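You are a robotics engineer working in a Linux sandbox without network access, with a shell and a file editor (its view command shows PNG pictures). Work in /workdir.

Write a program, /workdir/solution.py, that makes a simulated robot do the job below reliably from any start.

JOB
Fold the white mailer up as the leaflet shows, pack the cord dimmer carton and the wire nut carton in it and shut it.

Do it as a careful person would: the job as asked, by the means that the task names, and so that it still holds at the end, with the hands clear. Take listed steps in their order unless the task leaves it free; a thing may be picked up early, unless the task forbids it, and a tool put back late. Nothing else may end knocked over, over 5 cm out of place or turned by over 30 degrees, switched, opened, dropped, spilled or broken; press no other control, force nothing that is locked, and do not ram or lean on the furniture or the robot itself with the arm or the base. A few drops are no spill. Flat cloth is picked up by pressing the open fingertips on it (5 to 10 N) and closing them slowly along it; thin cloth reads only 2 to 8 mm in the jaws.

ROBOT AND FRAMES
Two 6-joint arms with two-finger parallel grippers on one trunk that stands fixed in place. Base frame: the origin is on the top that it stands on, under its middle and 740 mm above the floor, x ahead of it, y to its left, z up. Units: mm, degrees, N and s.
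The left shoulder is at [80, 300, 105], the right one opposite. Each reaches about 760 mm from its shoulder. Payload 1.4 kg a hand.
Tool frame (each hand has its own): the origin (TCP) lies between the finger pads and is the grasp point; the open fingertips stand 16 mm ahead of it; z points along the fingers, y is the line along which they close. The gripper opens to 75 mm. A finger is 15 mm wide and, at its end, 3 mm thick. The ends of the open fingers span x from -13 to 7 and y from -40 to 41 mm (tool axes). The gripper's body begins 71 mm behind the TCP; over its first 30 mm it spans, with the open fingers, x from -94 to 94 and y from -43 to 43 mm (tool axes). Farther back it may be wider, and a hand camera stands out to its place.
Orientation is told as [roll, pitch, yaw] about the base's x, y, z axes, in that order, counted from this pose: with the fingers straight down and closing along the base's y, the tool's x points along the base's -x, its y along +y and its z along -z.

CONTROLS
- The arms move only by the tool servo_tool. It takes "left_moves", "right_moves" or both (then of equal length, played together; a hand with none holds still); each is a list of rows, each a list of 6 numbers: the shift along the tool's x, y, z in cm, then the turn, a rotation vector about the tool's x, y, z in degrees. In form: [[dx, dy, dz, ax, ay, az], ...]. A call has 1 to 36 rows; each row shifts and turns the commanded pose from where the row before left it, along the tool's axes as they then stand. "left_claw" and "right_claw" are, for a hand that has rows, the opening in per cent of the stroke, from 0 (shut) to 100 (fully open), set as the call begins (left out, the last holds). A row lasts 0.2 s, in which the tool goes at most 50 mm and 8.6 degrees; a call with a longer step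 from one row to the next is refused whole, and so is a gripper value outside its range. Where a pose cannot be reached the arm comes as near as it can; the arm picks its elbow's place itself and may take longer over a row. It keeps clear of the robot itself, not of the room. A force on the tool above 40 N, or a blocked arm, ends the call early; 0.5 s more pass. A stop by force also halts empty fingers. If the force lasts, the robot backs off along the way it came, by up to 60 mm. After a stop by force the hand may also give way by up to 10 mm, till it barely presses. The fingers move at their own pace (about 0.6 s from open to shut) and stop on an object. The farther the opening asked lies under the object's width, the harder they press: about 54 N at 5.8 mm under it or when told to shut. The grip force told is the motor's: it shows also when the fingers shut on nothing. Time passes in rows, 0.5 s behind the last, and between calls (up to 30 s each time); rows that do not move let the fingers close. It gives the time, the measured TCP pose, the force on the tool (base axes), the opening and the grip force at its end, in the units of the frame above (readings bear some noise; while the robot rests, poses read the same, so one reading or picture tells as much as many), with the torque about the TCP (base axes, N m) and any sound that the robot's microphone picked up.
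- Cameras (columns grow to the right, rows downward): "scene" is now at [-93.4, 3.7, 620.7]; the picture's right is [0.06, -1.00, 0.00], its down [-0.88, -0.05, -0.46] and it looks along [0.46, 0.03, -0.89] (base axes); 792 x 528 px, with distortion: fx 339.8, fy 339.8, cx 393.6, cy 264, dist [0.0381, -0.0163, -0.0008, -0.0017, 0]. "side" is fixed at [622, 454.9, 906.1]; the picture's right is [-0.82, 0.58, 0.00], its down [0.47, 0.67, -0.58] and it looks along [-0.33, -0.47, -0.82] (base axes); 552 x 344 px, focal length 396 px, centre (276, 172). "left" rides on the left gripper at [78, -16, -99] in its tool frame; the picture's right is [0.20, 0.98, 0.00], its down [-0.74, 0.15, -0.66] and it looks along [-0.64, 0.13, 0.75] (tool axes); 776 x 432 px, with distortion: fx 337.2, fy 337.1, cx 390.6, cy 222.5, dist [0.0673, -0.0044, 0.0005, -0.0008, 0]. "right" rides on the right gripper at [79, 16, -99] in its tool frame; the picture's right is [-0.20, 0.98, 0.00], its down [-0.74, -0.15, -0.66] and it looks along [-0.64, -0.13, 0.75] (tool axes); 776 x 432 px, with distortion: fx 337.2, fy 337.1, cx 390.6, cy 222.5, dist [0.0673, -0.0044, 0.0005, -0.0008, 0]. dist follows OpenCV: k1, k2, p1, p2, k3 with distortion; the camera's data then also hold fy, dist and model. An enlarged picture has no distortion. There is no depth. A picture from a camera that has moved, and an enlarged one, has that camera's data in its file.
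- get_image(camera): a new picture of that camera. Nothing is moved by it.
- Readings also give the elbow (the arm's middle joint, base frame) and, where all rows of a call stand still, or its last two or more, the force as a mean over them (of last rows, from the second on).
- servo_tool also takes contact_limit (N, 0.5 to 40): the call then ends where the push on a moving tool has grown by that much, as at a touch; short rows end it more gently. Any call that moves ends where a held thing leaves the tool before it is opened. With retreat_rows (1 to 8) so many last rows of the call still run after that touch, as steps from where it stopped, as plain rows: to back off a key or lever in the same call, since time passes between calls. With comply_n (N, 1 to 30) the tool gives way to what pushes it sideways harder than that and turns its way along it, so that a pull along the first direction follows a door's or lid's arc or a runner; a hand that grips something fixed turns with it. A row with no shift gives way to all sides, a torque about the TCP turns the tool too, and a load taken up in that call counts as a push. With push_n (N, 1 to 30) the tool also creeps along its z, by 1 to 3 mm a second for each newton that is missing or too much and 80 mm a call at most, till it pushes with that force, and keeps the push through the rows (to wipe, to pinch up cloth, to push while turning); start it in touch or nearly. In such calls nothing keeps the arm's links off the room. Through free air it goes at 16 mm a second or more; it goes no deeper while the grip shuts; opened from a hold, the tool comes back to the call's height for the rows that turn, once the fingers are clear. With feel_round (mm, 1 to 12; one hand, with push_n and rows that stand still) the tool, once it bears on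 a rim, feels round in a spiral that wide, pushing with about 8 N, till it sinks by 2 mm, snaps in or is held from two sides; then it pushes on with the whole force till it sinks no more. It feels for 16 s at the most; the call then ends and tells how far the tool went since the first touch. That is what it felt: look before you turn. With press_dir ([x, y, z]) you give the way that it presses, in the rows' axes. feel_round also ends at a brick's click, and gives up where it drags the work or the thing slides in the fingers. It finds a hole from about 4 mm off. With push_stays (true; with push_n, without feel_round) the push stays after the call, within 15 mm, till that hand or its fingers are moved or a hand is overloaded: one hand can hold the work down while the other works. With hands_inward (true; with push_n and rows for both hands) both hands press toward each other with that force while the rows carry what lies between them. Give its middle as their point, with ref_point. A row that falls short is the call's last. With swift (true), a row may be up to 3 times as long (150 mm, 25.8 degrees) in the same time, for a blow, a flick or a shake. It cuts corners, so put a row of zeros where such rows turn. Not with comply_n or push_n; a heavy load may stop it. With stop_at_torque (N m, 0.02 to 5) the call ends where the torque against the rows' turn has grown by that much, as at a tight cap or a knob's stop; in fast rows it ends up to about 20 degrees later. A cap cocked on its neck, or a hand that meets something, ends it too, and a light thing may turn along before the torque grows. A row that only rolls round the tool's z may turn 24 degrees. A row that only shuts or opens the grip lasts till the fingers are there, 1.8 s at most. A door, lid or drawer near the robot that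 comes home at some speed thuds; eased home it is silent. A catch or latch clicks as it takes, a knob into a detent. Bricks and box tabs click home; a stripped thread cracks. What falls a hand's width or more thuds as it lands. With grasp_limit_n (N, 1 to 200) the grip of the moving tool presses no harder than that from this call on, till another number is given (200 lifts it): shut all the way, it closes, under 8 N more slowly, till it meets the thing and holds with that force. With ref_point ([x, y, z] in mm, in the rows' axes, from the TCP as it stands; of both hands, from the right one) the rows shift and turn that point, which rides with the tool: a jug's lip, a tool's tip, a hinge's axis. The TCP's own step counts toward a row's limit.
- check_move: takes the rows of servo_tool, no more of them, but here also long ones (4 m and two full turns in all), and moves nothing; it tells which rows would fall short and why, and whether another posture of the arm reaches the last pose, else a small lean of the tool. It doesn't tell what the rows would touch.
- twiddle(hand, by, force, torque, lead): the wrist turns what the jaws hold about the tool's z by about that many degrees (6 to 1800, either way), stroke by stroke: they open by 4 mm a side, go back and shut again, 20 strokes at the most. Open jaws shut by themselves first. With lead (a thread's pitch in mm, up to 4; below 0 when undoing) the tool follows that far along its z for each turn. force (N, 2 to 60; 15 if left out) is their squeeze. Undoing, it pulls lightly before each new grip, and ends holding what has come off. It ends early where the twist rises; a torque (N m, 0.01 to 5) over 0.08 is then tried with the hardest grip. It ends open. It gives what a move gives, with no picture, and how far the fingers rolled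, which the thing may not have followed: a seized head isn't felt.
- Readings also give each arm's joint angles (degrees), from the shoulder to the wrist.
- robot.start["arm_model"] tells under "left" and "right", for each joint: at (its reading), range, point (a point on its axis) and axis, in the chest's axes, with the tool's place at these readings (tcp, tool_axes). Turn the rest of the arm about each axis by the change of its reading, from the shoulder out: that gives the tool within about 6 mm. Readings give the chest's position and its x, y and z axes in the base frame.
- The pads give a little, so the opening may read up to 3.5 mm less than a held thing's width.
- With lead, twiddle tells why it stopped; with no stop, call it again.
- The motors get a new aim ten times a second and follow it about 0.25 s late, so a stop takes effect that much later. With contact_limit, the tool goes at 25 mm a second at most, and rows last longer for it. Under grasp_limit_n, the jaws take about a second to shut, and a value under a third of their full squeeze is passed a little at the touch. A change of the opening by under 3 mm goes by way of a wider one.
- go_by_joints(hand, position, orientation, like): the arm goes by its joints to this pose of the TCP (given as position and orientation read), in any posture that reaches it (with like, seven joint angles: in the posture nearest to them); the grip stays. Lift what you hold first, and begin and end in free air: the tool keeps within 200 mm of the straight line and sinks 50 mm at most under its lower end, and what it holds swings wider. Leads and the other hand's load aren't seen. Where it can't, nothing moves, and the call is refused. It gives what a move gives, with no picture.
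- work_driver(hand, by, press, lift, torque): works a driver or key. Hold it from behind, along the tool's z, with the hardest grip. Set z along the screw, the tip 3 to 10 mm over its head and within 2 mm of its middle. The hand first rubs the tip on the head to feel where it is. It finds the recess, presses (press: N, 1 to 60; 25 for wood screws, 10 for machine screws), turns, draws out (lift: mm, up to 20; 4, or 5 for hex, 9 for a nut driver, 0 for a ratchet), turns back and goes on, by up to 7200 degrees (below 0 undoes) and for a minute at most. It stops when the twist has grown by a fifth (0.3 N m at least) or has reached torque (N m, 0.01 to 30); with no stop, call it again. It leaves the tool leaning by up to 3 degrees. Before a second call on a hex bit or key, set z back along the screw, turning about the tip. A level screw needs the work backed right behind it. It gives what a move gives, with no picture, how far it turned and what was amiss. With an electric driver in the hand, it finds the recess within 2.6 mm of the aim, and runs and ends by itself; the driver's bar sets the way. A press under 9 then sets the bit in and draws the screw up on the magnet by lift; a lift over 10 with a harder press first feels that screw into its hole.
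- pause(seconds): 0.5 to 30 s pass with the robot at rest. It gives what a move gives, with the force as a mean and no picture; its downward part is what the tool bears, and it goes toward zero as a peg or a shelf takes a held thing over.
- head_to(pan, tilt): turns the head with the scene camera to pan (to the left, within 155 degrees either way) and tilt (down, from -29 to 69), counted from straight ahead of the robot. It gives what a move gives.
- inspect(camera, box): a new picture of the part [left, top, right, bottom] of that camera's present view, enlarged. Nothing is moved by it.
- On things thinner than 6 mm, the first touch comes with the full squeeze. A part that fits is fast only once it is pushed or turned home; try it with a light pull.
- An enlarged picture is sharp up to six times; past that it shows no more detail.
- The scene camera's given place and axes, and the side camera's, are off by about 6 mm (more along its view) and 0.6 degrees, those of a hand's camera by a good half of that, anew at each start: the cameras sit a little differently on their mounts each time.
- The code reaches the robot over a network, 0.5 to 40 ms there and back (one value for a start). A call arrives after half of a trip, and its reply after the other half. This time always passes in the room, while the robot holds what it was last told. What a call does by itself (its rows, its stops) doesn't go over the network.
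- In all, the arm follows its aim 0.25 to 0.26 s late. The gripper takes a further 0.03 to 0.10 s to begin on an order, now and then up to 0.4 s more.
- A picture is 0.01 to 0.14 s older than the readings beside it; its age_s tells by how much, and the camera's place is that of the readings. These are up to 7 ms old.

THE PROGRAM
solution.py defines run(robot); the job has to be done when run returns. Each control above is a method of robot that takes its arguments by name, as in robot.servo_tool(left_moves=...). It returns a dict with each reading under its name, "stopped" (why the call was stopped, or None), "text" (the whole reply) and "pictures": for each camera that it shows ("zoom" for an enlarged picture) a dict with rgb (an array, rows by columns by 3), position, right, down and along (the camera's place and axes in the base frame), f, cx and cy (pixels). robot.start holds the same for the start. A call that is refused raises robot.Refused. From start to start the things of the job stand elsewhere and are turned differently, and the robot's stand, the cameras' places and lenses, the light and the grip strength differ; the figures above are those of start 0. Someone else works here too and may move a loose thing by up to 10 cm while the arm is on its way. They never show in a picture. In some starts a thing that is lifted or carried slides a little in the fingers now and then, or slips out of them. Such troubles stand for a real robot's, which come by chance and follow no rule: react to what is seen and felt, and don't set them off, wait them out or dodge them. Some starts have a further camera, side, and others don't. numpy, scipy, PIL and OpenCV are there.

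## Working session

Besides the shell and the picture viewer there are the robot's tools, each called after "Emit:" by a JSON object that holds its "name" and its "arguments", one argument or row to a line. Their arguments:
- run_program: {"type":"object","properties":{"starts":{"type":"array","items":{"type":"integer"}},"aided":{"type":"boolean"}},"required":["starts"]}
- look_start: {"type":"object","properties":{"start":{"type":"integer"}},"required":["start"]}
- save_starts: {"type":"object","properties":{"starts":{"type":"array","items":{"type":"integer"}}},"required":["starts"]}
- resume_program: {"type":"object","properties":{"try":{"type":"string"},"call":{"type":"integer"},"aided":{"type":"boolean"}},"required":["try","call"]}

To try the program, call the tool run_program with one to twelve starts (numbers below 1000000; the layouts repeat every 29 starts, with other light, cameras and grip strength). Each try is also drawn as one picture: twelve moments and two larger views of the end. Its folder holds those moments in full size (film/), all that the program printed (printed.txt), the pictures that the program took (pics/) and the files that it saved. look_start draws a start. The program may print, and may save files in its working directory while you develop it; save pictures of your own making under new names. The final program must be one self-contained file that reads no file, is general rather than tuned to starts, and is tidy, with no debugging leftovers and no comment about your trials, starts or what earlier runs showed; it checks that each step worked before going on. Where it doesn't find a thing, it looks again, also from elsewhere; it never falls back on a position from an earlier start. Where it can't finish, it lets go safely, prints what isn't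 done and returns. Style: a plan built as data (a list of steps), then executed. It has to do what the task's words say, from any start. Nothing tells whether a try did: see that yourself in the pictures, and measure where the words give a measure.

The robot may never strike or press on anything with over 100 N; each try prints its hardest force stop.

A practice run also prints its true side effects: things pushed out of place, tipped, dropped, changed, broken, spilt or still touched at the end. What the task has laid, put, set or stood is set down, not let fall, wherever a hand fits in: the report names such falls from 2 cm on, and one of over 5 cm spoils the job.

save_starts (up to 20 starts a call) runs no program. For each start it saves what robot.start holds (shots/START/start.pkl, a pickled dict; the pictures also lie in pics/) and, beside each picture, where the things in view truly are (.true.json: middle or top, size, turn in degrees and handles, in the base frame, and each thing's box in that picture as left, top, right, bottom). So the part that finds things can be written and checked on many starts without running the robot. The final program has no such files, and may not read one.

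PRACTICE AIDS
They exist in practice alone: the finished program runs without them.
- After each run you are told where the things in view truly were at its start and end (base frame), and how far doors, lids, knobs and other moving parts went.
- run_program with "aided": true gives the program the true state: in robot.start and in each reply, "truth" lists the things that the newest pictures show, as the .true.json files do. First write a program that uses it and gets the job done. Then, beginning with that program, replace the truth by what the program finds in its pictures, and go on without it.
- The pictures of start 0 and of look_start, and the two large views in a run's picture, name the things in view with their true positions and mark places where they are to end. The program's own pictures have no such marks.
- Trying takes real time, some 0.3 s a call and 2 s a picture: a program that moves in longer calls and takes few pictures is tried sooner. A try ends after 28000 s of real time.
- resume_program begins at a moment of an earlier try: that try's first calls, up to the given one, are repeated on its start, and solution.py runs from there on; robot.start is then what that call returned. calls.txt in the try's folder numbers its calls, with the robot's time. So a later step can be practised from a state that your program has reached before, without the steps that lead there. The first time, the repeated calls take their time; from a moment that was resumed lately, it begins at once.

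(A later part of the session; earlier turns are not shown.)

```bash
cd /workdir && cat src/i_shut.py src/j_plan.py dev/h.py
```

```text
# ---------------------------------------------------------------- packing

def packed(job, name):
    """Whether the carton's colour is seen in the box."""
    colour, (length, width, height), under = CARTONS[name]
    view, inside = job.close_view(), apply(job.box, block(range(-46, 47), range(-76, 77), [under + height]))
    return sample(view.tinted(colour), view.project(inside)[None]).sum() > 0.3 * length * width


def pack(job, name):
    """Carries a carton low over the table, lifts it over the side wall and sets it down inside."""
    if packed(job, name):
        return
    hand, _ = take(job, name, job.find_carton(name))
    height = CARTONS[name].level
    inside, over, beside, low = (job.on(hand, tool(point, Y)) for point in (
        (-2, 0, height + 5), (-12, 0, 87), (-12, 250, 87), (-12, 250, 30)))
    carry(job, hand, 25, low)
    job.confirm()
    job.go(hand, beside, over, raised(inside, 45 - height), carrying=True)
    job.go(hand, raised(inside, -1), mm=12, carrying=True)
    job.grip(hand, job.width(hand) + 6)
    job.go(hand, raised(inside, 45 - height), over, beside)
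    job.park()
    job.look()
    if not packed(job, name):
        raise Trouble('the %s is not seen in the box' % name)


# ---------------------------------------------------------------- the lid

def fold_wings(job):
    """Creases both wings, each hand holding the lid for the other, then squeezes them flat against the lid."""
    def wing(hand, angle):
        F = panel('left wing', {'back': lean, 'left wing': angle})
        return job.on(hand, F @ pointing((-172.5, -105, 1.5), toward(237), toward(327)))

    def astride(hand, y):
        return job.on(hand, panel('back', {'back': lean}) @ pointing((-172.5, -y, 1.5), toward(252), toward(342)))

    def both(poses, width=None):
        job.play({h: poses(h) for h in SIDE}, None if width is None else dict.fromkeys(SIDE, width))

    lean = job.angles['back']
    job.reach({h: backed(wing(h, 0), 45) for h in SIDE}, dict.fromkeys(SIDE, 36))
    job.confirm()
    job.go_both({h: wing(h, 0) for h in SIDE})
    both(lambda h: [wing(h, 0)] * 3, 0)
    both(lambda h: [wing(h, a) for a in np.linspace(6, 45, 7)])
    for hand in SIDE:
        job.play({hand: [wing(hand, a) for a in np.linspace(52, 107, 9)]})
        job.wait(6)
        job.play({hand: [wing(hand, a) for a in np.linspace(100, 45, 9)]})
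    job.go_both({h: wing(h, 52) for h in SIDE})
    both(lambda h: [wing(h, 52)] * 2, 30)
    job.go_both({h: backed(wing(h, 52), 50) for h in SIDE})
    job.travel({h: astride(h, 135) for h in SIDE}, dict.fromkeys(SIDE, 75))
    job.go_both({h: astride(h, 52) for h in SIDE}, mm=10)
    both(lambda h: [astride(h, 52)] * 3, 0)
    both(lambda h: line(astride(h, 52), astride(h, 135), 10), 22)


@contextmanager
def wall_held(job, approach, width):
    """Holds the box down by its right side wall, while the left hand begins at `approach`."""
    def at(y, z):
        return job.on('right', placed((0, y, z), leaning(90, 35, 180), (1.5, 1.5, 16)))

    job.reach({'right': at(111, 95), 'left': approach}, {'right': 0, 'left': width})
    job.confirm()
    job.go('right', at(86, 70), at(86, 66))
    job.go('right', job.arm['right'].loaded(at(86, 66), -24 * Z))
    yield
    job.go('right', at(86, 66), at(111, 95))


def bend_flap(job, back, side, knots):
    """Pinches the flap from the side and leads it through these angles of the lid and the flap."""
    def at(lid, flap):
        F = panel('flap', {'back': job.angles['back'], 'lid': lid, 'flap': flap})
        return job.on('left', F @ pointing((-245.6, -48, 1.5), toward(back), toward(side)))

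    first = at(job.angles['lid'], job.angles['flap'])
    with wall_held(job, backed(first, 50), 44):
        job.go('left', first)
        pinch(job, 'left', 'flap')
        job.go('left', *[at(*knot) for knot in knots], deg=6)
        release(job, 'left', 30, 50)


def fold_flap(job):
    """Bends the lid's crease once and folds the flap only so far that it stays springy and holds the lid."""
    bend_flap(job, 240, 330, ((15, 3), (30, 8), (28, 28), (18, 50), (8, 70), (3, 85), (5, 60), (9, 42)))


# The lid's angle, the flap's angle and the tool's lean, with the back wall drawn against its stop.
CURL = ((6, 50, 27), (14, 66, 22), (22, 87, 20), (29, 106, 17), (35, 115, 17))
TUCK = ((47, 115, 15), (58, 113, 10))
DRAWN = 91


def shut_lid(job):
    """Draws the lid down by its flap, tucks the flap in behind the front wall and presses the lid home."""
    def on_flap(lid, flap, tilt, back=DRAWN, along=38, off=0):
        F = panel('flap', {'back': back, 'lid': lid, 'flap': flap})
        return job.on('left', placed(apply(F, (-213.6 - along, -35, -off)), leaning(180, tilt, 90), (1, -25, 16)))

    def on_lid(lid, tilt):
        F = panel('lid', {'back': DRAWN, 'lid': lid})
        return job.on('left', placed(apply(F, (-168.5, -35, 0)), leaning(180, tilt, 90), (1, 25, 16)))

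    def follow(start, knots):
        poses = [start] + [on_flap(*knot) for knot in knots]
        if job.steer({'left': [T for A, B in zip(poses, poses[1:]) for T in line(A, B, 6)]}, rows=3) > 4:
            raise Trouble('the lid catches')
        return poses[-1]

    if job.angles['lid'] > 35:
        bend_flap(job, 268, 178, ((35, 45), (15, 55), (-5, 70), (12, 58), (30, 48)))
        job.park()
        job.look({'lid': 32, 'flap': 46})
    now = job.angles['lid'], job.angles['flap']
    behind, touch = on_flap(*now, 35, job.angles['back'], 42, 16), on_flap(*now, 32, job.angles['back'], 40)
    with wall_held(job, pose(-100 * job.box[:3, 1]) @ behind, 50):
        job.go('left', behind, touch)
        follow(follow(touch, CURL), TUCK)
        job.go('left', on_lid(66, 5), on_lid(78, -3), on_lid(90, -5), mm=6)
        job.go('left', job.arm['left'].loaded(on_lid(90, -5), -8 * Z, (1, 25, 16)))
        job.wait(9)
        job.go('left', on_lid(90, -5), raised(on_lid(90, -5), 25), mm=5)
        job.go('left', raised(on_lid(90, 10), 60))


# ---------------------------------------------------------------- the plan

# `creases` tells for each crease that the step changes its expected angle and the least one that will do.
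Step = namedtuple('Step', 'what action arguments creases', defaults=((), {}))
PLAN = [
    Step('find the flat mailer', find_blank),
    Step('check the arms against the cameras', calibrate, (5,)),
    *[Step('make room by the ' + name, clear_away, (name,)) for name in CARTONS],
    Step('draw the blank between the hands', draw_blank),
    Step('check the arms at the place of work', calibrate, (12,)),
    Step('break the crease of the front wall', break_front_edge, (), {'front': (5, 2)}),
    Step('raise the front wall and the back wall', raise_walls, (), {'front': (67, 50), 'back': (67, 55)}),
    Step('turn the box round', turn_box, (), {'front': (67, 50), 'back': (67, 55)}),
    Step('stand the front wall upright', stand_front_wall, (),
         {'front': (89, 83), 'left front ear': (-20, -45), 'right front ear': (-20, -45)}),
    *[Step('fold the %s %s ear in' % (hand, wall), action, (hand,), {'%s %s ear' % (hand, wall): (87, 81)})
      for hand in SIDE for wall, action in (('back', fold_back_ear), ('front', fold_front_ear))],
    *[Step('roll the %s side wall in' % hand, roll_side, (hand,),
           {'back': (84, 78), hand + ' outer': (90, 82), hand + ' top': (91, 75), hand + ' inner': (88, 75)}) for hand in SIDE],
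    *[Step('pack the ' + name, pack, (name,)) for name in CARTONS],
    Step('fold the wings of the lid', fold_wings, (), {'left wing': (92, 85), 'right wing': (92, 85)}),
    Step('fold the flap', fold_flap, (), {'lid': (5, -5), 'flap': (40, 25)}),
    Step('shut the lid', shut_lid, (), {'back': (91, 80), 'lid': (91, 84), 'flap': (88, 70)})]
ATTEMPTS = 3


def perform(job, step):
    """Does one step and sees that it worked; after a trouble it lets go, looks again and begins it anew."""
    expected = {crease: angle for crease, (angle, _) in step.creases.items()}
    for attempt in range(1, ATTEMPTS + 1):
        try:
            if job.angles['front'] > 78 and not near_place(job) and step.action is not turn_box:
                turn_box(job)
                job.park()
                job.look()
            step.action(job, *step.arguments)
            if step.creases:
                job.park()
                job.look(expected)
            for crease, (_, least) in step.creases.items():
                if job.angles[crease] < least:
                    raise Trouble('the %s stands at only %.0f degrees' % (crease, job.angles[crease]))
            return
        except (Trouble, job.robot.Refused) as trouble:
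            if attempt == ATTEMPTS:
                raise Stuck(trouble)
            print('%s: %s; trying again' % (step.what, trouble))
            job.withdraw()
            job.look(expected)


def run(robot):
    job = Job(robot)
    for number, step in enumerate(PLAN):
        try:
            perform(job, step)
        except (Stuck, Trouble, robot.Refused) as trouble:
            print('Stopped: %s.\nNot done: %s.' % (trouble, '; '.join(s.what for s in PLAN[number:])))
            return
    print('The mailer is folded, packed and shut.')


# ======== development harness ========
import pickle, glob, os, time, traceback
np.set_printoptions(precision=1, suppress=True, linewidth=200)
USE_TRUTH = False
STOP_AFTER = None
os.makedirs('views', exist_ok=True)
_f = open('log.txt', 'w', buffering=1); _S = dict(n=0, step='', truth={}, K=np.eye(4), job=None)
def log(*a): print(*a, file=_f)
def short(n): return ''.join(w[:2] for w in n.split())
def tname(n): return n[13:].replace(' wall top', ' top').replace('lid wing', 'wing').replace(' wall', '').replace('tuck ', '')
def tangles(): return {tname(n): t['now'] for n, t in _S['truth'].items() if 'now' in t and n.startswith('white mailer')}
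def tbox():
    t = _S['truth'].get('white mailer'); return t and flat(t['centre'][0], t['centre'][1], t['yaw'] - 90)
def tstr():
    t = _S['truth'].get('white mailer')
    if not t: return ''
    return 'M(%d %d %d %d t%d) ' % (*t['centre'], t['yaw'] - 90, t['tilt']) + ' '.join('%s=%.0f' % (short(n), a) for n, a in tangles().items() if abs(a) > 2.5 and abs(a - _S.get('shown', {}).get(n, 0)) > 2)
class Spy:
    def __init__(s, robot): s.r, s.start, s.Refused = robot, robot.start, robot.Refused; s.note(robot.start)
    def note(s, r):
        for t in r.get('truth') or []:
            o = _S['truth'].get(t['name'])
            if o and 'size' in t and 'centre' in t and 'inside' not in t['name'] and np.linalg.norm(np.subtract(o['centre'], t['centre'])) > 12 and t['name'] != 'white mailer': log('   MOVED', t['name'], o['centre'], t['centre'], t.get('yaw'), t.get('tilt'))
            _S['truth'][t['name']] = t
    def __getattr__(s, n):
        def f(**k):
            r = getattr(s.r, n)(**k); s.note(r); _S['last'] = r
            if n in ('servo_tool', 'go_by_joints', 'pause'):
                fr = [x for x in traceback.extract_stack()[:-1] if x.name not in ('go', 'travel', 'go_both', 'grip', 'play', 'reach', 'steer', 'wait', 'both', 'pinch', 'release', '__enter__', '__exit__', 'f', 'anchor', 'park')][-1]
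                _S['pend'] = (fr.name, fr.line[:38], [h for h in SIDE if h + '_moves' in k or k.get('hand') == h], n)
                t = ' | '.join(l for l in r['text'].split('\n') if l and not l.startswith(('t:', 'left_', 'right_', 'chest', 'head', 'truth')) and 'joints allow' not in l and not l.startswith('stops so far'))[:300]
                if t: log('   TEXT', t)
            return r
        return f
def after(self):
    if 'pend' not in _S: return
    name, src, hands, n = _S.pop('pend'); o = '%6.1f %-38s' % (self.reply['t'], src if n != 'go_by_joints' else 'ANCHOR')
    for h in hands:
        B = inv(self.box); T, C = B @ self.now(h), B @ self.goal(h)
        o += ' %s %s lag%s F%.0f w%.1f' % (h[0], apply(T, TIP).round().astype(int), (apply(T, TIP) - apply(C, TIP)).round().astype(int), np.linalg.norm(self.reply[h + '_ft_force']), self.width(h))
    log(o, tstr()); _S['shown'] = {**_S.get('shown', {}), **{n: a for n, a in tangles().items() if abs(a - _S.get('shown', {}).get(n, 0)) > 2}}
def wrap(cls, name):
    old = getattr(cls, name)
    def f(self, *a, **k):
        try: return old(self, *a, **k)
        finally: after(self)
    setattr(cls, name, f)
for _n in ('play', 'wait', 'anchor'): wrap(Rig, _n)
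def keep(job, view, tag, **more):
    _S['n'] += 1
    pickle.dump(dict(picture=view.lens, reply={k: v for k, v in job.reply.items() if k not in ('pictures', 'truth')}, camera=view.sight[0], pose=view.pose, truth=dict(_S['truth']), K=_S['K'], box=job.box, angles=dict(job.angles), step=_S['step'], **more), open('views/%03d_%s.pkl' % (_S['n'], tag), 'wb'))
def verdict(job, tag):
    T = tbox(); o = '  %s box(%.1f %.1f %.1f)' % (tag, *job.box[:2, 3], yaw_of(job.box))
    if T is not None:
        d = untwist(inv(_S['K'] @ T) @ job.box); A = tangles()
        o += ' err(%.1f %.1f %.1f) ' % tuple(d[[0, 1, 5]]) + ' '.join('%s=%.0f/%.0f' % (short(n), job.angles[n], a) for n, a in A.items() if abs(job.angles[n] - a) > 2.5)
    else: o += ' '.join(' %s=%.0f' % (short(n), a) for n, a in job.angles.items() if abs(a) > 2)
    log(o)
_look, _cv, _confirm, _spot = Job.look, Job.close_view, Job.confirm, Job.spot
def cv(self, *a, **k):
    v = _cv(self, *a, **k); keep(self, v, _S.get('why', 'x'), expected=_S.get('expected')); return v
def look(self, expected=(), *a, **k):
    _S['why'], _S['expected'] = 'look', dict(expected); c = time.process_time()
    if USE_TRUTH and (self.angles or expected):
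        self.view(); old = self.box, Counter(self.angles); dict.update(self.angles, expected); self.close_view(); self.angles = Counter({n: a for n, a in tangles().items() if abs(a) > 1}); self.box = _S['K'] @ tbox(); r = None
    else:
        r = _look(self, expected, *a, **k)
    if not any(self.angles.values()) and tbox() is not None: _S['K'] = self.box @ inv(tbox())
    verdict(self, 'LOOK cpu%.1f' % (time.process_time() - c)); return r
def confirm(self, *a, **k):
    _S['why'], _S['expected'] = 'confirm', None
    if USE_TRUTH:
        self.close_view()
        if np.greater(gap(_S['K'] @ tbox(), self.box), (9, 4)).any(): raise Trouble('the mailer was moved')
    else: return _confirm(self, *a, **k)
def spot(self, view, name, guess, radius):
    P = _spot(self, view, name, guess, radius); t = _S['truth'].get(name); keep(self, view, 'spot', name=name, guess=guess)
    log('  SPOT', view.sight[0], name[:4], None if P is None else (P[:3, 3].round(), round(yaw_of(P))), t and ((_S['K'] @ pose(t['centre']))[:3, 3].round(), t['yaw'])); return P
Job.look, Job.close_view, Job.confirm, Job.spot = look, cv, confirm, spot
_solve = Calibration.solve
def solve(self):
    r = _solve(self); log('  CAL', dict(r), 'of', dict(Counter(s[0][0] for s in self.sightings)), 'scene', self.scene, *[self.arms[h].errors[0] for h in SIDE]); return r
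Calibration.solve = solve
_perform = perform
def perform(job, step, *a):
    k = PLAN.index(step); _S['step'] = step.what
    if k < _S.get('first', 0): return
    if STOP_AFTER is not None and k > STOP_AFTER: raise Stuck('dev stop')
    state = {n: v for n, v in job.__dict__.items() if n not in ('robot', 'reply', 'wide')}
    pickle.dump((k, job.reply['t'], job.reply['left_position'], job.reply['right_position']), open('views/key_%02d.pkl' % k, 'wb'))
    pickle.dump((_S['K'], {h: job.arm[h].errors for h in SIDE}, job.calibration.scene, job.calibration.sightings, job.calibration.blanks, {n: v for n, v in state.items() if n not in ('arm', 'calibration')}), open('views/state_%02d.pkl' % k, 'wb'))
    log('STEP %d %s t=%.1f' % (k, step.what, job.reply['t'])); _S['shown'] = {}
    try: return _perform(job, step, *a)
    except Exception as e: log('  EXC', repr(e), traceback.format_exc()[-700:] if not isinstance(e, (Stuck, Trouble)) else ''); raise
_print = print
def print(*a, **k):
    if 'file' not in k: _print('  SAY', *a, file=_f)
    _print(*a, **k)
_init = Job.__init__
def init(self, robot):
    _init(self, Spy(robot)); r = robot.start
    if r['t'] > 0:
        for f in sorted(glob.glob('/workdir/runs/*/views/key_*.pkl'), reverse=True):
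            k, t, L, R = pickle.load(open(f, 'rb'))
            if -0.3 < r['t'] - t < 6 and np.allclose(L, r['left_position'], atol=.6) and np.allclose(R, r['right_position'], atol=.6) and k == _S.setdefault('first', k):
                _S['K'], E, self.calibration.scene, self.calibration.sightings, self.calibration.blanks, st = pickle.load(open(f.replace('key_', 'state_'), 'rb'))
                for h in SIDE: self.arm[h].errors = E[h]
                self.__dict__.update(st); self.view(); log('restored', f); break
        else: raise SystemExit('no state')
Job.__init__ = init
```

```bash
cd /workdir && cat src/h_fold.py; for s in 0 13; do echo == $s; awk '/STEP 19/,0' runs/066_start$s/log.txt | cut -c1-220; done
```

```text
# ---------------------------------------------------------------- front wall and back wall

CREASE = np.array([51.5, 0, 1.5])
CORNER_GRIP = pointing((86.5, 66, 1.5), toward(30), toward(120))
MIDDLE_GRIP = pointing((86.5, -25, 1.5), toward(0), toward(-90))
TURNED = flat(285, 0, 180)


def front_wall(angle):
    return folded({'front': angle})['front']


def pinch(job, hand, what):
    job.grip(hand, 0)
    if not 1 < job.width(hand) < 4.5:
        raise Trouble('the %s is not in the fingers' % what)


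def release(job, hand, width=30, back=60):
    job.grip(hand, width, rows=2)
    job.go(hand, backed(job.goal(hand), back))


def break_front_edge(job):
    """Squeezes the flat front wall between crease and edge and rolls it up, so that its edge stays off the table."""
    def at(angle, width, depth, x=44):
        return job.box @ tool((x, 40, 3 - depth), Y, (-angle, 0), (1, -width / 2, 16))

    job.reach({'left': at(-2.5, 75, -50)}, {'left': 75})
    job.confirm()
    job.go('left', at(-2.5, 75, -8))
    job.go('left', at(-2.5, 75, 14), mm=7)
    job.grip('left', 45, 13, 1)
    width = job.width('left')
    x = apply(inv(job.box) @ job.now('left'), (1, -width / 2, 16))[0]
    if width < 55:
        raise Trouble('the finger missed the edge of the front wall')
    job.go('left', at(13, width, 14, x), deg=3)
    job.wait(5)
    job.go('left', at(6.5, job.width('left'), 12, x), deg=4)
    job.go('left', at(6.5, 75, 10, x), width=75, grasp_limit_n=200)
    job.go('left', at(5, 75, -2, x), at(0, 75, -50, x))


def take_front_wall(job):
    """Wedges a finger under the front wall, pinches it and folds it up, while the other hand holds the blank."""
    def wedge(x, z):
        return job.box @ placed((x, 70, z), (front_wall(40) @ CORNER_GRIP)[:3, :3], (7, 18, 16))

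    def wall(angle):
        return job.box @ front_wall(angle) @ CORNER_GRIP

    hold, first = job.box @ placed((-175, -110, 3), leaning(240, 8, 150)), max(job.angles['front'], 40)
    if job.angles['front'] < 25:
        job.reach({'right': raised(hold, 50), 'left': wedge(126, 40)}, {'right': 10, 'left': 30})
        job.confirm()
        job.go_both({'right': raised(hold, 7), 'left': wedge(124, 6)})
        job.go_both({'right': raised(hold, -8), 'left': wedge(124, -0.5)}, mm=5)
        job.go('left', wedge(106, -0.5), mm=5)
    else:
        job.reach({'left': backed(wall(first), 45)}, {'left': 50})
        job.confirm()
    job.go('left', wall(first), mm=6)
    pinch(job, 'left', 'front wall')
    job.play({'left': [raised(wall(a), -4) for a in np.linspace(first + 5, 80, 6)]})
    if job.angles['front'] < 25:
        job.go('right', raised(hold, 60))
    return inv(job.box @ front_wall(80)) @ job.now('left')


def raise_walls(job):
    """With the back wall held flat, swings the floor over onto it by the front wall, and back again."""
    def carrying(box, swing, angle, slide=0):
        return box @ pose(apply(turn(CREASE * [-1, 1, 1], -Y, swing), CREASE) - CREASE + slide * X) @ front_wall(angle) @ grip

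    def wall_at(swing):
        return np.interp(swing, (0, 50, 85, 120, 141), (80, 72, 76, 98, 114))

    def swung(swing, strut, push, slide):
        force = job.box[:3, :3] @ rot(-Y, swing) @ (-strut, 0, push)
        return job.arm['left'].loaded(carrying(job.box, swing, wall_at(swing), slide), force, apply(inv(grip), CREASE + 60 * Y))

    grip = take_front_wall(job)
    job.play({'left': [carrying(K, 0, 80) for K in line(job.box, flat(322, -5, -4), 12, 4)]})
    job.box = level(job.now('left') @ inv(carrying(np.eye(4), 0, 80)))
    hold = job.box @ placed((-94, -64, 3), leaning(221, 40, 292))
    job.travel({'right': raised(hold, 60)}, {'right': 0})
    job.go('right', raised(hold, 10), hold)
    job.go('right', job.arm['right'].loaded(hold, -18 * Z))
    job.play({'left': [swung(a, 4 + a / 60, 1 + a / 50, -6) for a in np.linspace(6, 117, 19)]})
    job.go('right', hold, backed(hold, 55), pose((0, -45, 125)) @ backed(hold, 55), parked('right'))
    job.play({'left': [swung(a, 5, 4, -4) for a in np.linspace(122, 141, 4)]})
    job.wait(9)
    job.play({'left': [swung(a, 5, 1, 4) for a in np.linspace(135, 100, 6)]
              + [swung(a, 5, -1.5, 8) for a in np.linspace(95, 55, 8)]})
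    shift = untwist(inv(job.box) @ flat(305, -10, 0))
    job.play({'left': [carrying(job.box @ twist(shift * k / 9), a, wall_at(a)) for k, a in enumerate(np.linspace(48, 0, 9), 1)]})
    job.box = job.box @ twist(shift)
    job.play({'left': [raised(carrying(job.box, 0, a), -4) for a in np.linspace(85, 120, 6)]})
    job.wait(7)
    job.go('left', carrying(job.box, 0, 75))
    release(job, 'left', 40, 50)


def slide_box(job, hand, grip, path, look=True):
    """Pinches the front wall and slides the box along the path."""
    T = job.box @ front_wall(job.angles['front']) @ grip
    job.reach({hand: backed(T, 50)}, {hand: 32})
    if look:
        job.confirm()
    job.go(hand, T)
    pinch(job, hand, 'front wall')
    grip = inv(job.box) @ job.now(hand)
    job.play({hand: [K @ grip for K in path]})
    job.box = level(job.now(hand) @ inv(grip))
    release(job, hand, 32, 60)


def near_place(job):
    return np.less(gap(job.box, TURNED), (20, 6)).all()


def turn_box(job):
    """Turns the box so that its front wall faces the robot; also brings it back if it has strayed."""
    far = -60 < yaw_of(job.box) < 100
    if far:
        slide_box(job, 'left', CORNER_GRIP, line(job.box, flat(300, 0, 116), 12, 7.2))
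    if not near_place(job):
        slide_box(job, 'left', MIDDLE_GRIP, line(job.box, TURNED, 12, 6), not far)


# ---------------------------------------------------------------- ears
# From here on, poses are given for the left hand at the turned box; Job.on mirrors them for the right one.

def panel(name, angles):
    return HALF_TURN @ folded(angles)[name]


@contextmanager
def side_held(job, hand, approach, width):
    """Holds the flat side panel down with the other hand, while this one begins at `approach`."""
    other = OTHER[hand]
    hold = job.on(other, placed((0, 180, 3), leaning(90, 20, 90)))
    job.reach({other: backed(hold, 70), hand: approach}, {other: 66, hand: width})
    job.confirm()
    job.go(other, backed(hold, 10), hold)
    job.go(other, job.arm[other].loaded(hold, -22 * Z))
    yield
    job.go(other, hold, backed(hold, 70))


def stand_front_wall(job):
    """Pushes the front wall far inward, so that it springs back to upright."""
    def at(angle, off=0):
        F = panel('front', {'front': angle})
        R = leaning(150, np.interp(angle, (70, 120), (34, 16)), 95)
        return job.on('left', poking(apply(F, (103.5, -35, -off)), F[:3, 2], R))

    first = job.angles['front']
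    with side_held(job, 'left', raised(at(first, 18), 50), 0):
        job.go('left', at(first, 18), *[at(a) for a in np.linspace(first, 140, 9)])
        for force, angle in ((12, 146), (20, 150)):
            inward = (job.box @ front_wall(angle))[:3, 2]
            job.go('left', job.arm['left'].loaded(at(angle), force * unit(inward - 0.5 * Z)))
        job.wait(11)
        job.go('left', *[at(a) for a in np.linspace(142, 85, 7)], at(85, 12), raised(at(85, 12), 50))


def fold_back_ear(job, hand):
    """Pushes the ear round low down, where the wall does not give way."""
    def at(angle, off=0):
        F = panel('left back ear', {'back': job.angles['back'], 'left back ear': angle})
        u = np.clip((angle - 15) / 130, 0, 1)
        R = leaning(*[np.interp(angle, (10, 65, 145), v) for v in ((93, 120, 172), (56, 54, 36), (182, 215, 90))])
        point = apply(F, (-63.5 - 8 * u, u - 123, 0)) - off * unit(F[:3, 2] * [1, 1, 0])
        return job.on(hand, poking(point, F[:3, 2], R))

    first = job.angles[hand + ' back ear']
    with side_held(job, hand, backed(at(first, 24), 60), 0):
        job.go(hand, at(first, 24))
        job.go(hand, *[at(a) for a in np.linspace(first, 135, 16)], mm=9, deg=8.4)
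        job.wait(9)
        job.go(hand, *[at(a) for a in np.linspace(127, 110, 4)], deg=8.4)
        job.go(hand, raised(at(110), 75))


def fold_front_ear(job, hand):
    """Pinches the ear and folds it far round."""
    def at(angle):
        grip = pointing((85.5, -118, 1.5), toward(-8), toward(82))
        F = panel('left front ear', {'front': min(job.angles['front'], 85), 'left front ear': angle})
        return job.on(hand, F @ turn(apply(grip, TIP), -X, max(18 - angle, 0)) @ grip)

    first = job.angles[hand + ' front ear']
    with side_held(job, hand, backed(at(first), 60), 48):
        job.go(hand, at(first))
        job.play({hand: [at(a) for a in np.linspace(first, max(first, 18), 7)]}, {hand: 0})
        job.play({hand: [at(a) for a in np.linspace(max(first, 18) + 7, 149, 17)]})
        job.wait(8)
        job.go(hand, *[at(a) for a in np.linspace(142, 115, 5)])
        release(job, hand, 26)


# ---------------------------------------------------------------- side walls
# The worker's knots: how far out and how high its inner fingertip is, its lean outward and toward the robot, its x.

RAISE = [(194, 25, 55, 5, -12), (183, 50, 55, 10, -12), (167, 75, 52, 15, -12), (150, 93, 48, 20, -12),
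         (131, 106, 42, 25, -12), (110, 113, 36, 28, -12), (88, 116, 30, 30, -12), (68, 112, 24, 32, -12)]
OVER = [(54, 102, 20, 35, -8), (46, 86, 17, 37, -4), (46, 68, 15, 38, 0)]
DOWN = [(44, 54, 10, 40, 4), (42, 40, 5, 41, 8), (41, 22, 0, 41, 9)]


def roll_side(job, hand):
    """Raises a side panel, rolls it over the ears and squeezes its tab into the slot.
    The other hand, on the lid, tips the box to let a finger under, then holds it down with the back wall upright."""
    def worker(out, z, lean_out, lean_in, x, width=0):
        return job.on(hand, placed((x, out, z), rot(X, -lean_out) @ leaning(180, lean_in, 180), (1, -width / 2, 16)))

    def holder(angle):
        return job.on(other, panel('back', {'back': angle}) @ pointing((-156.5, -66, 1.5), toward(250), toward(340)))

    def on_top(z):
        return job.on(hand, placed((0, 84, z), leaning(180, 18, 90), (1.5, 0, 16)))

    other, lean, clicks = OTHER[hand], job.angles['back'], job.clicks
    near, upright = backed(holder(lean), 68), holder(max(lean, 84))
    tipped = job.on(hand, turn((0, -88, 0), X, 5)) @ inv(job.on(hand, np.eye(4))) @ upright
    job.reach({other: turn(apply(near, TIP), Z, 10 * SIDE[other]) @ near, hand: worker(250, 60, 55, 0, -12)},
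              {other: 50, hand: 0})
    job.confirm()
    job.go_both({other: holder(lean), hand: worker(240, 6, 55, 0, -12)})
    pinch(job, other, 'lid')
    job.go(other, upright, raised(tipped, 3))
    job.go(hand, worker(197, 5, 55, 0, -12), mm=10)
    job.go(other, upright, job.arm[other].loaded(upright, -18 * Z), mm=10)
    job.go(hand, *[worker(*k) for k in RAISE], mm=12)
    job.go(hand, worker(*RAISE[-1], 50), width=50, mm=9)
    job.go(hand, *[worker(*k, 50) for k in OVER], mm=12)
    job.go(other, job.arm[other].loaded(holder(91), -12 * Z + 2.5 * job.box[:3, 0]))
    job.go(hand, *[worker(*k, 50) for k in DOWN], mm=12)
    job.go(hand, worker(59, 20, 0, 41, 9, 32), width=32, mm=8)
    job.go(hand, worker(80, 21, 0, 39, 9, 10), width=0)
    job.grip(hand, 0, 8, 2)
    job.go(hand, worker(80, 10, 0, 39, 9, 10), mm=3)
    job.go(hand, worker(80, 14, 0, 39, 9, 10), width=30, grasp_limit_n=200)
    job.go(hand, backed(job.goal(hand), 80))
    job.go(hand, on_top(100), width=0)
    job.go(hand, on_top(69), on_top(66), job.arm[hand].loaded(on_top(66), -22 * Z))
    job.go(other, holder(90), holder(83), mm=6)
    job.grip(other, 44)
    job.go(other, backed(holder(85), 73))
    job.go(hand, on_top(66), on_top(100))
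    if job.clicks == clicks:
        raise Trouble('the tab did not click into its slot')
== 0
STEP 19 fold the flap t=638.5
 642.7 job.reach({'right': at(111, 95), 'left l [-62 -91 221] lag[3 0 1] F1 w44.5 r [  0 113  95] lag[ 1  4 -1] F1 w0.0 M(277 -1 2 -180 t0) lein=88 rifrea=89 leto=92 lefrea=89 leou=90 riin=87 rito=92 riou=90 fr=86 lebaea
 644.6 job.go('right', at(86, 70), at(86, 66) r [ 0 87 68] lag[0 2 1] F2 w0.0 M(277 -1 2 -180 t0) 
 645.5 job.go('right', job.arm['right'].loade r [ 0 91 63] lag[  3 -28  25] F23 w0.0 M(277 -1 3 -180 t1) 
 646.4 job.go('left', first)                  l [-61 -47 196] lag[3 1 1] F2 w44.5 M(277 -2 2 -180 t1) 
 647.9 pinch(job, 'left', 'flap')             l [-61 -47 196] lag[3 1 1] F1 w2.2 M(277 -1 3 -180 t1) 
 653.5 job.go('left', *[at(*knot) for knot in l [-20 -48 184] lag[3 0 0] F2 w2.2 M(277 -2 2 -180 t1) li=11 fl=41
 654.6 release(job, 'left', 30, 50)           l [-20 -48 185] lag[2 0 0] F1 w30.2 M(277 -2 2 -180 t0) li=7 fl=38
 655.5 release(job, 'left', 30, 50)           l [ -3 -92 202] lag[ 2 -1  0] F1 w30.2 M(277 -2 2 -180 t0) 
 656.8 job.go('right', at(86, 66), at(111, 95 r [  0 111  95] lag[ 0  2 -1] F2 w0.0 M(277 -2 2 -180 t0) 
 659.9 job.park()                             l [   9 -299  150] lag[0 1 0] F1 w30.2 r [  5 300 149] lag[-2  0 -1] F1 w0.0 M(277 -2 2 -180 t0) 
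  LOOK cpu1.5 box(277.5 -0.4 180.0) err(0.3 0.1 -0.0) ba=91/86 li=-2/7 fl=43/38
STEP 20 shut the lid t=659.9
 664.2 job.reach({'right': at(111, 95), 'left l [ -55 -133  221] lag[2 2 0] F1 w50.1 r [ -2 113  96] lag[-1  3  0] F2 w0.0 M(277 -2 2 -180 t0) lein=89 rifrea=89 leto=90 lefrea=89 leou=90 riin=87 rito=92 riou=90 fr=86 leb
 666.1 job.go('right', at(86, 70), at(86, 66) r [-1 86 68] lag[-1  1  2] F1 w0.0 M(277 -2 2 -180 t0) 
 667.1 job.go('right', job.arm['right'].loade r [-1 91 63] lag[  1 -28  26] F22 w0.0 M(277 -2 2 -180 t1) 
 668.7 job.go('left', behind, touch)          l [-46 -35 209] lag[1 0 2] F3 w50.1 M(277 -2 2 -180 t0) 
 669.8 if job.steer({'left': [T for A, B in z l [-35 -35 202] lag[-1  0  3] F2 w50.1 M(277 -2 2 -180 t0) li=13 fl=43
 670.9 if job.steer({'left': [T for A, B in z l [-22 -35 188] lag[-1  0  2] F3 w50.1 M(277 -2 2 -180 t0) li=17 fl=55
 672.0 if job.steer({'left': [T for A, B in z l [-10 -35 178] lag[0 0 3] F4 w50.1 M(277 -2 2 -180 t0) ba=89 li=20 fl=61
 673.1 if job.steer({'left': [T for A, B in z l [ -2 -36 162] lag[1 0 2] F4 w50.1 M(277 -2 2 -180 t0) li=25 fl=76
 674.3 if job.steer({'left': [T for A, B in z l [  5 -36 146] lag[ 4 -1  1] F5 w50.1 M(277 -2 2 -180 t0) li=32 fl=84
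 675.4 if job.steer({'left': [T for A, B in z l [  4 -36 132] lag[ 5 -2  2] F4 w50.1 M(277 -2 2 -180 t0) li=36 fl=100
 676.3 if job.steer({'left': [T for A, B in z l [  6 -36 120] lag[ 7 -3  2] F6 w50.1 M(277 -2 2 -180 t0) li=42 fl=110
 677.0 if job.steer({'left': [T for A, B in z l [  5 -35 118] lag[ 8 -3  1] F3 w50.1 M(277 -2 2 -180 t0) li=39
 677.7 if job.steer({'left': [T for A, B in z l [  4 -36 119] lag[ 8 -4  1] F3 w50.1 M(277 -2 2 -180 t0) fl=112
 678.8 if job.steer({'left': [T for A, B in z l [ 13 -36 108] lag[ 4 -1  2] F3 w50.4 M(277 -2 2 -180 t0) li=42 fl=108
 680.5 if job.steer({'left': [T for A, B in z l [ 12 -36  94] lag[ 1 -2  4] F6 w50.1 M(277 -2 2 -180 t0) li=49 fl=116
 681.4 if job.steer({'left': [T for A, B in z l [ 13 -35  84] lag[-3 -3  5] F7 w50.4 M(277 -2 2 -180 t0) li=57 fl=120
 682.1 if job.steer({'left': [T for A, B in z l [ 15 -35  82] lag[-4 -2  5] F7 w50.7 M(277 -2 2 -180 t0) li=60
 682.8 if job.steer({'left': [T for A, B in z l [ 16 -35  82] lag[-5 -2  5] F6 w50.7 M(277 -2 2 -180 t0) 
 684.5 job.go('left', on_lid(66, 5), on_lid(7 l [ 20 -36  78] lag[-8 -1 10] F24 w52.6 M(277 -2 2 -180 t0) li=71 fl=108
 685.8 job.go('left', job.arm['left'].loaded( l [ 22 -37  75] lag[-8 -7 12] F24 w52.9 M(277 -2 2 -180 t0) 
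 695.2 job.wait(9)                            M(277 -1 2 -180 t0) li=74 fl=106
   TEXT stopped in row 8 (left hand): the held thing left the tool; the commanded pose is now the measured one
 698.3 job.go('left', on_lid(90, -5), raised( l [ 28 -36  92] lag[ 0 -1  0] F1 w49.8 M(277 -1 2 -180 t0) li=70 fl=101
 699.4 job.go('left', raised(on_lid(90, 10),  l [ 29 -35 120] lag[0 0 0] F2 w49.8 M(277 -1 2 -180 t0) 
 701.0 job.go('right', at(86, 66), at(111, 95 r [ -4  91 123] lag[ -3 -19  27] F1 w0.0 M(277 12 2 -179 t0) li=44 fl=78
 703.8 job.park()                             l [   8 -301  150] lag[ 0 -1  0] F1 w49.8 r [  6 288 142] lag[ -1 -11  -8] F1 w0.0 M(281 18 2 -183 t0) 
 704.6 ANCHOR                                 r [  7 299 149] lag[ 0  0 -1] F1 w0.0 M(281 18 2 -183 t0) 
  LOOK cpu2.0 box(281.9 19.0 177.1) err(-0.1 0.7 0.1) fl=64/78
  SAY shut the lid: the lid stands at only 43 degrees; trying again
  LOOK cpu1.8 box(281.5 19.0 177.1) err(0.3 0.7 0.1) fl=64/78
  SAY shut the lid: a pose is out of the left arm's reach; trying again
  LOOK cpu1.8 box(281.5 19.0 177.1) err(0.3 0.7 0.1) fl=64/78
  EXC Stuck(Trouble("a pose is out of the left arm's reach")) 
  SAY Stopped: a pose is out of the left arm's reach.
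Not done: shut the lid.
== 13
STEP 19 fold the flap t=636.4
 641.6 job.reach({'right': at(111, 95), 'left l [-68 -92 221] lag[-1 -1  1] F2 w44.6 r [  0 110  95] lag[ 1  0 -1] F1 w0.0 M(291 3 2 -179 t0) rifrea=89 riin=87 rito=92 riou=90 fr=86 ribaea=89 lefrea=89 lein=90 ba=86 leto
 643.4 job.go('right', at(86, 70), at(86, 66) r [ 1 83 67] lag[ 1 -2  0] F3 w0.0 M(291 3 2 -179 t0) 
 644.3 job.go('right', job.arm['right'].loade r [ 0 87 63] lag[  3 -30  26] F21 w0.0 M(291 3 2 -179 t0) riin=84 rito=95
 645.2 job.go('left', first)                  l [-65 -47 198] lag[0 1 3] F1 w44.6 M(291 3 2 -179 t0) 
 647.1 pinch(job, 'left', 'flap')             l [-65 -48 198] lag[0 0 2] F1 w2.2 M(291 3 2 -179 t0) 
 652.7 job.go('left', *[at(*knot) for knot in l [-24 -47 186] lag[0 1 1] F1 w2.2 M(291 3 2 -179 t1) li=8 fl=44
 653.8 release(job, 'left', 30, 50)           l [-24 -48 186] lag[0 0 1] F1 w30.2 M(291 3 2 -179 t0) li=5 fl=39
 654.7 release(job, 'left', 30, 50)           l [ -7 -89 200] lag[-1  2 -2] F1 w30.2 M(291 3 2 -179 t0) 
 656.0 job.go('right', at(86, 66), at(111, 95 r [  0 111  93] lag[ 0  2 -3] F1 w0.0 M(291 3 2 -179 t0) 
 658.9 job.park()                             l [  14 -298  151] lag[0 1 1] F1 w30.2 r [ 20 299 151] lag[-2 -2  1] F1 w0.0 M(291 3 2 -179 t0) 
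  LOOK cpu1.6 box(288.0 1.0 -179.2) err(-0.0 0.0 0.1) lein=82/92 ba=89/86 leto=98/88 lebaea=86/89 li=-0/5 fl=45/39
STEP 20 shut the lid t=658.9
 663.3 job.reach({'right': at(111, 95), 'left l [ -61 -134  222] lag[0 1 1] F1 w50.0 r [  0 111  96] lag[0 1 0] F1 w0.0 M(291 3 2 -179 t0) rifrea=89 riin=84 rito=95 riou=90 fr=86 ribaea=89 lefrea=89 lein=92 ba=86 leto=88
 665.4 job.go('right', at(86, 70), at(86, 66) r [-2 86 67] lag[-1  1  0] F2 w0.0 M(291 3 2 -179 t0) 
 666.3 job.go('right', job.arm['right'].loade r [-1 89 62] lag[  3 -29  24] F24 w0.0 M(291 3 2 -179 t0) 
 667.9 job.go('left', behind, touch)          l [-53 -35 207] lag[-2  0  0] F2 w50.0 M(291 3 2 -179 t0) fl=41
 669.0 if job.steer({'left': [T for A, B in z l [-39 -35 202] lag[-4  0  3] F1 w50.0 M(291 3 2 -179 t0) li=10
 670.1 if job.steer({'left': [T for A, B in z l [-22 -36 189] lag[-4  0  3] F3 w50.0 M(291 3 2 -179 t0) ba=90 li=12 fl=56
 671.2 if job.steer({'left': [T for A, B in z l [-11 -35 178] lag[-4  0  4] F4 w50.0 M(291 3 2 -179 t0) li=17 fl=60
 672.3 if job.steer({'left': [T for A, B in z l [ -2 -36 162] lag[-3 -1  3] F4 w50.0 M(291 3 2 -179 t0) li=23 fl=74
 673.4 if job.steer({'left': [T for A, B in z l [  7 -37 145] lag[ 3 -3  1] F5 w50.0 M(291 3 2 -179 t0) li=32 fl=82
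 674.5 if job.steer({'left': [T for A, B in z l [  4 -36 132] lag[ 5 -4  3] F5 w50.0 M(291 3 2 -179 t0) li=34 fl=100
 675.5 if job.steer({'left': [T for A, B in z l [  5 -36 119] lag[ 6 -5  2] F5 w50.0 M(291 3 2 -179 t0) li=36 fl=113
 676.2 if job.steer({'left': [T for A, B in z l [  4 -36 119] lag[ 6 -6  2] F4 w50.0 M(291 3 2 -179 t0) 
 677.3 if job.steer({'left': [T for A, B in z l [ 12 -37 109] lag[ 2 -2  3] F3 w50.4 M(291 3 2 -179 t0) 
 678.9 if job.steer({'left': [T for A, B in z l [ 11 -36  94] lag[-1 -3  5] F6 w48.2 M(291 3 2 -179 t0) li=47 fl=120
 680.4 if job.steer({'left': [T for A, B in z l [ 12 -34  84] lag[-6 -3  7] F6 w47.5 M(291 3 2 -179 t0) li=56 fl=125
 681.6 if job.steer({'left': [T for A, B in z l [ 14 -34  81] lag[-9 -2  5] F4 w47.9 M(290 3 2 -178 t0) li=59
 682.9 if job.steer({'left': [T for A, B in z l [ 15 -34  81] lag[-11  -1   4] F3 w51.5 M(290 3 2 -178 t0) fl=123
   TEXT stopped in row 1 (left hand): the held thing left the tool; the commanded pose is now the measured one
 684.8 if job.steer({'left': [T for A, B in z l [ 17 -35  82] lag[-11  -1   3] F6 w50.8 M(289 4 2 -178 t0) 
 686.5 job.go('left', on_lid(66, 5), on_lid(7 l [ 20 -37  78] lag[-8 -2 11] F27 w52.2 M(288 4 2 -178 t0) li=64 fl=117
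 687.2 job.go('left', job.arm['left'].loaded( l [ 21 -37  77] lag[-8 -7 14] F28 w52.6 M(288 4 2 -178 t0) 
 696.8 job.wait(9)                            M(289 4 2 -178 t0) 
 698.7 job.go('left', on_lid(90, -5), raised( l [ 24 -35  92] lag[-5  0 -1] F3 w50.8 M(288 4 2 -177 t0) li=59 fl=108
   TEXT stopped in row 3 (left hand): the held thing left the tool; the commanded pose is now the measured one
 700.7 job.go('left', raised(on_lid(90, 10),  l [ 28 -34 121] lag[-1  1  0] F3 w50.0 M(288 4 2 -177 t0) li=46 fl=80
 702.0 job.go('right', at(86, 66), at(111, 95 r [ -1  87 124] lag[ -1 -22  28] F2 w0.0 M(293 15 2 -173 t0) li=42
 704.8 job.park()                             l [  13 -297  150] lag[0 2 0] F0 w50.0 r [ 23 285 140] lag[  1 -15 -10] F1 w0.0 M(298 24 2 -179 t0) 
 705.6 ANCHOR                                 r [ 22 300 150] lag[0 0 0] F1 w0.0 M(298 24 2 -179 t0) 
  LOOK cpu2.2 box(294.7 22.2 -179.5) err(0.4 -0.1 -0.1) lein=82/92 leto=98/87 lebaea=86/90 fl=69/81
  SAY shut the lid: the lid stands at only 40 degrees; trying again
  LOOK cpu2.0 box(294.5 22.1 -179.5) err(0.6 -0.1 -0.1) lein=81/92 leto=98/87 riwi=95/92 lebaea=86/90 fl=69/73
   MOVED cord dimmer carton [297.0, 23.0, 12.0] [298.0, -36.0, 12.0] 102.0 0
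   MOVED wire nut carton [297.0, 21.0, 30.0] [299.0, -37.0, 30.0] -78.0 0
 712.0 job.reach({hand: backed(T, 50)}, {hand l [ 53 -28  86] lag[-5 -3  0] F2 w32.0 M(300 -37 2 -166 t0) li=64 fl=72
 712.8 ANCHOR                                 l [ 55 -27  87] lag[-3 -2  1] F3 w32.0 M(300 -37 2 -166 t0) 
  SAY shut the lid: the mailer was moved; trying again
 714.2 self.go(hand, T, width=max(self.width( l [ 54 -28  88] lag[-1 -1  1] F1 w40.0 M(301 -39 2 -166 t0) li=60
 715.7 self.go(hand, next((way for way in way l [ 60 -26 156] lag[-1  0 -1] F2 w40.0 M(294 -42 2 -161 t0) li=38
 717.9 self.park()                            l [  23 -278  150] lag[1 0 0] F1 w40.0 M(294 -42 2 -161 t0) 
  LOOK cpu4.2 box(290.0 -44.0 -161.7) err(0.7 -0.2 -0.4) lein=103/92 leto=78/87 riwi=94/92 lebaea=85/90 fl=67/72
   MOVED cord dimmer carton [291.0, -41.0, 12.0] [257.0, -73.0, 12.0] 126.0 0
   MOVED wire nut carton [292.0, -42.0, 30.0] [259.0, -73.0, 30.0] -54.0 0
 724.9 job.reach({hand: backed(T, 50)}, {hand l [ 55 -31  87] lag[-3 -6  1] F3 w32.0 M(260 -74 2 -143 t0) li=72
 725.6 ANCHOR                                 l [ 56 -30  88] lag[-2 -5  2] F2 w32.0 M(260 -74 2 -143 t0) 
  EXC Stuck(Trouble('the mailer was moved')) 
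  SAY Stopped: the mailer was moved.
Not done: shut the lid.
```

```bash
cd /workdir && ls runs/066_start0 runs/066_start0/film runs/066_start0/pics | head -80; ls runs/066_start0/pics | tail -12; tail -30 runs/066_start0/calls.txt | cut -c1-200
```

```text
runs/066_start0:
calls.txt
film
film.png
log.txt
pics
printed.txt
solution.py
views

runs/066_start0/film:
00_0s.png
01_17s.png
02_63s.png
03_75s.png
04_115s.png
05_161s.png
06_231s.png
07_297s.png
08_421s.png
09_529s.png
10_670s.png
11_709s.png

runs/066_start0/pics:
000_left.json
000_left.png
000_right.json
000_right.png
000_scene.json
000_scene.png
000_side.json
000_side.png
002_scene.json
002_scene.png
006_scene.json
006_scene.png
007_zoom.json
007_zoom.png
010_left.json
010_left.png
012_left.json
012_left.png
015_left.json
015_left.png
017_left.json
017_left.png
020_left.json
020_left.png
022_left.json
022_left.png
024_left.json
024_left.png
027_zoom.json
027_zoom.png
030_right.json
030_right.png
032_right.json
032_right.png
035_right.json
035_right.png
037_right.json
037_right.png
039_right.json
039_right.png
042_right.json
042_right.png
044_right.json
044_right.png
047_zoom.json
047_zoom.png
049_scene.json
049_scene.png
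050_scene.json
050_scene.png
051_scene.json
051_scene.png
053_right.json
053_right.png
062_zoom.json
373_zoom.json
373_zoom.png
383_zoom.json
383_zoom.png
385_zoom.json
385_zoom.png
413_zoom.json
413_zoom.png
414_zoom.json
414_zoom.png
416_zoom.json
416_zoom.png
344 664.2 s inspect
345 666.1 s servo_tool
346 667.1 s servo_tool
347 668.7 s servo_tool
348 669.8 s servo_tool
349 670.9 s servo_tool
350 672.0 s servo_tool
351 673.1 s servo_tool
352 674.3 s servo_tool
353 675.4 s servo_tool
354 676.3 s servo_tool
355 677.0 s servo_tool
356 677.7 s servo_tool
357 678.8 s servo_tool
358 680.5 s servo_tool
359 681.4 s servo_tool
360 682.1 s servo_tool
361 682.8 s servo_tool
362 684.5 s servo_tool
363 685.8 s servo_tool
364 695.2 s pause
365 697.6 s servo_tool
366 698.3 s servo_tool
367 699.4 s servo_tool
368 701.0 s servo_tool
369 703.8 s servo_tool
370 704.6 s go_by_joints
371 704.6 s inspect
372 706.6 s inspect
373 708.7 s inspect
```

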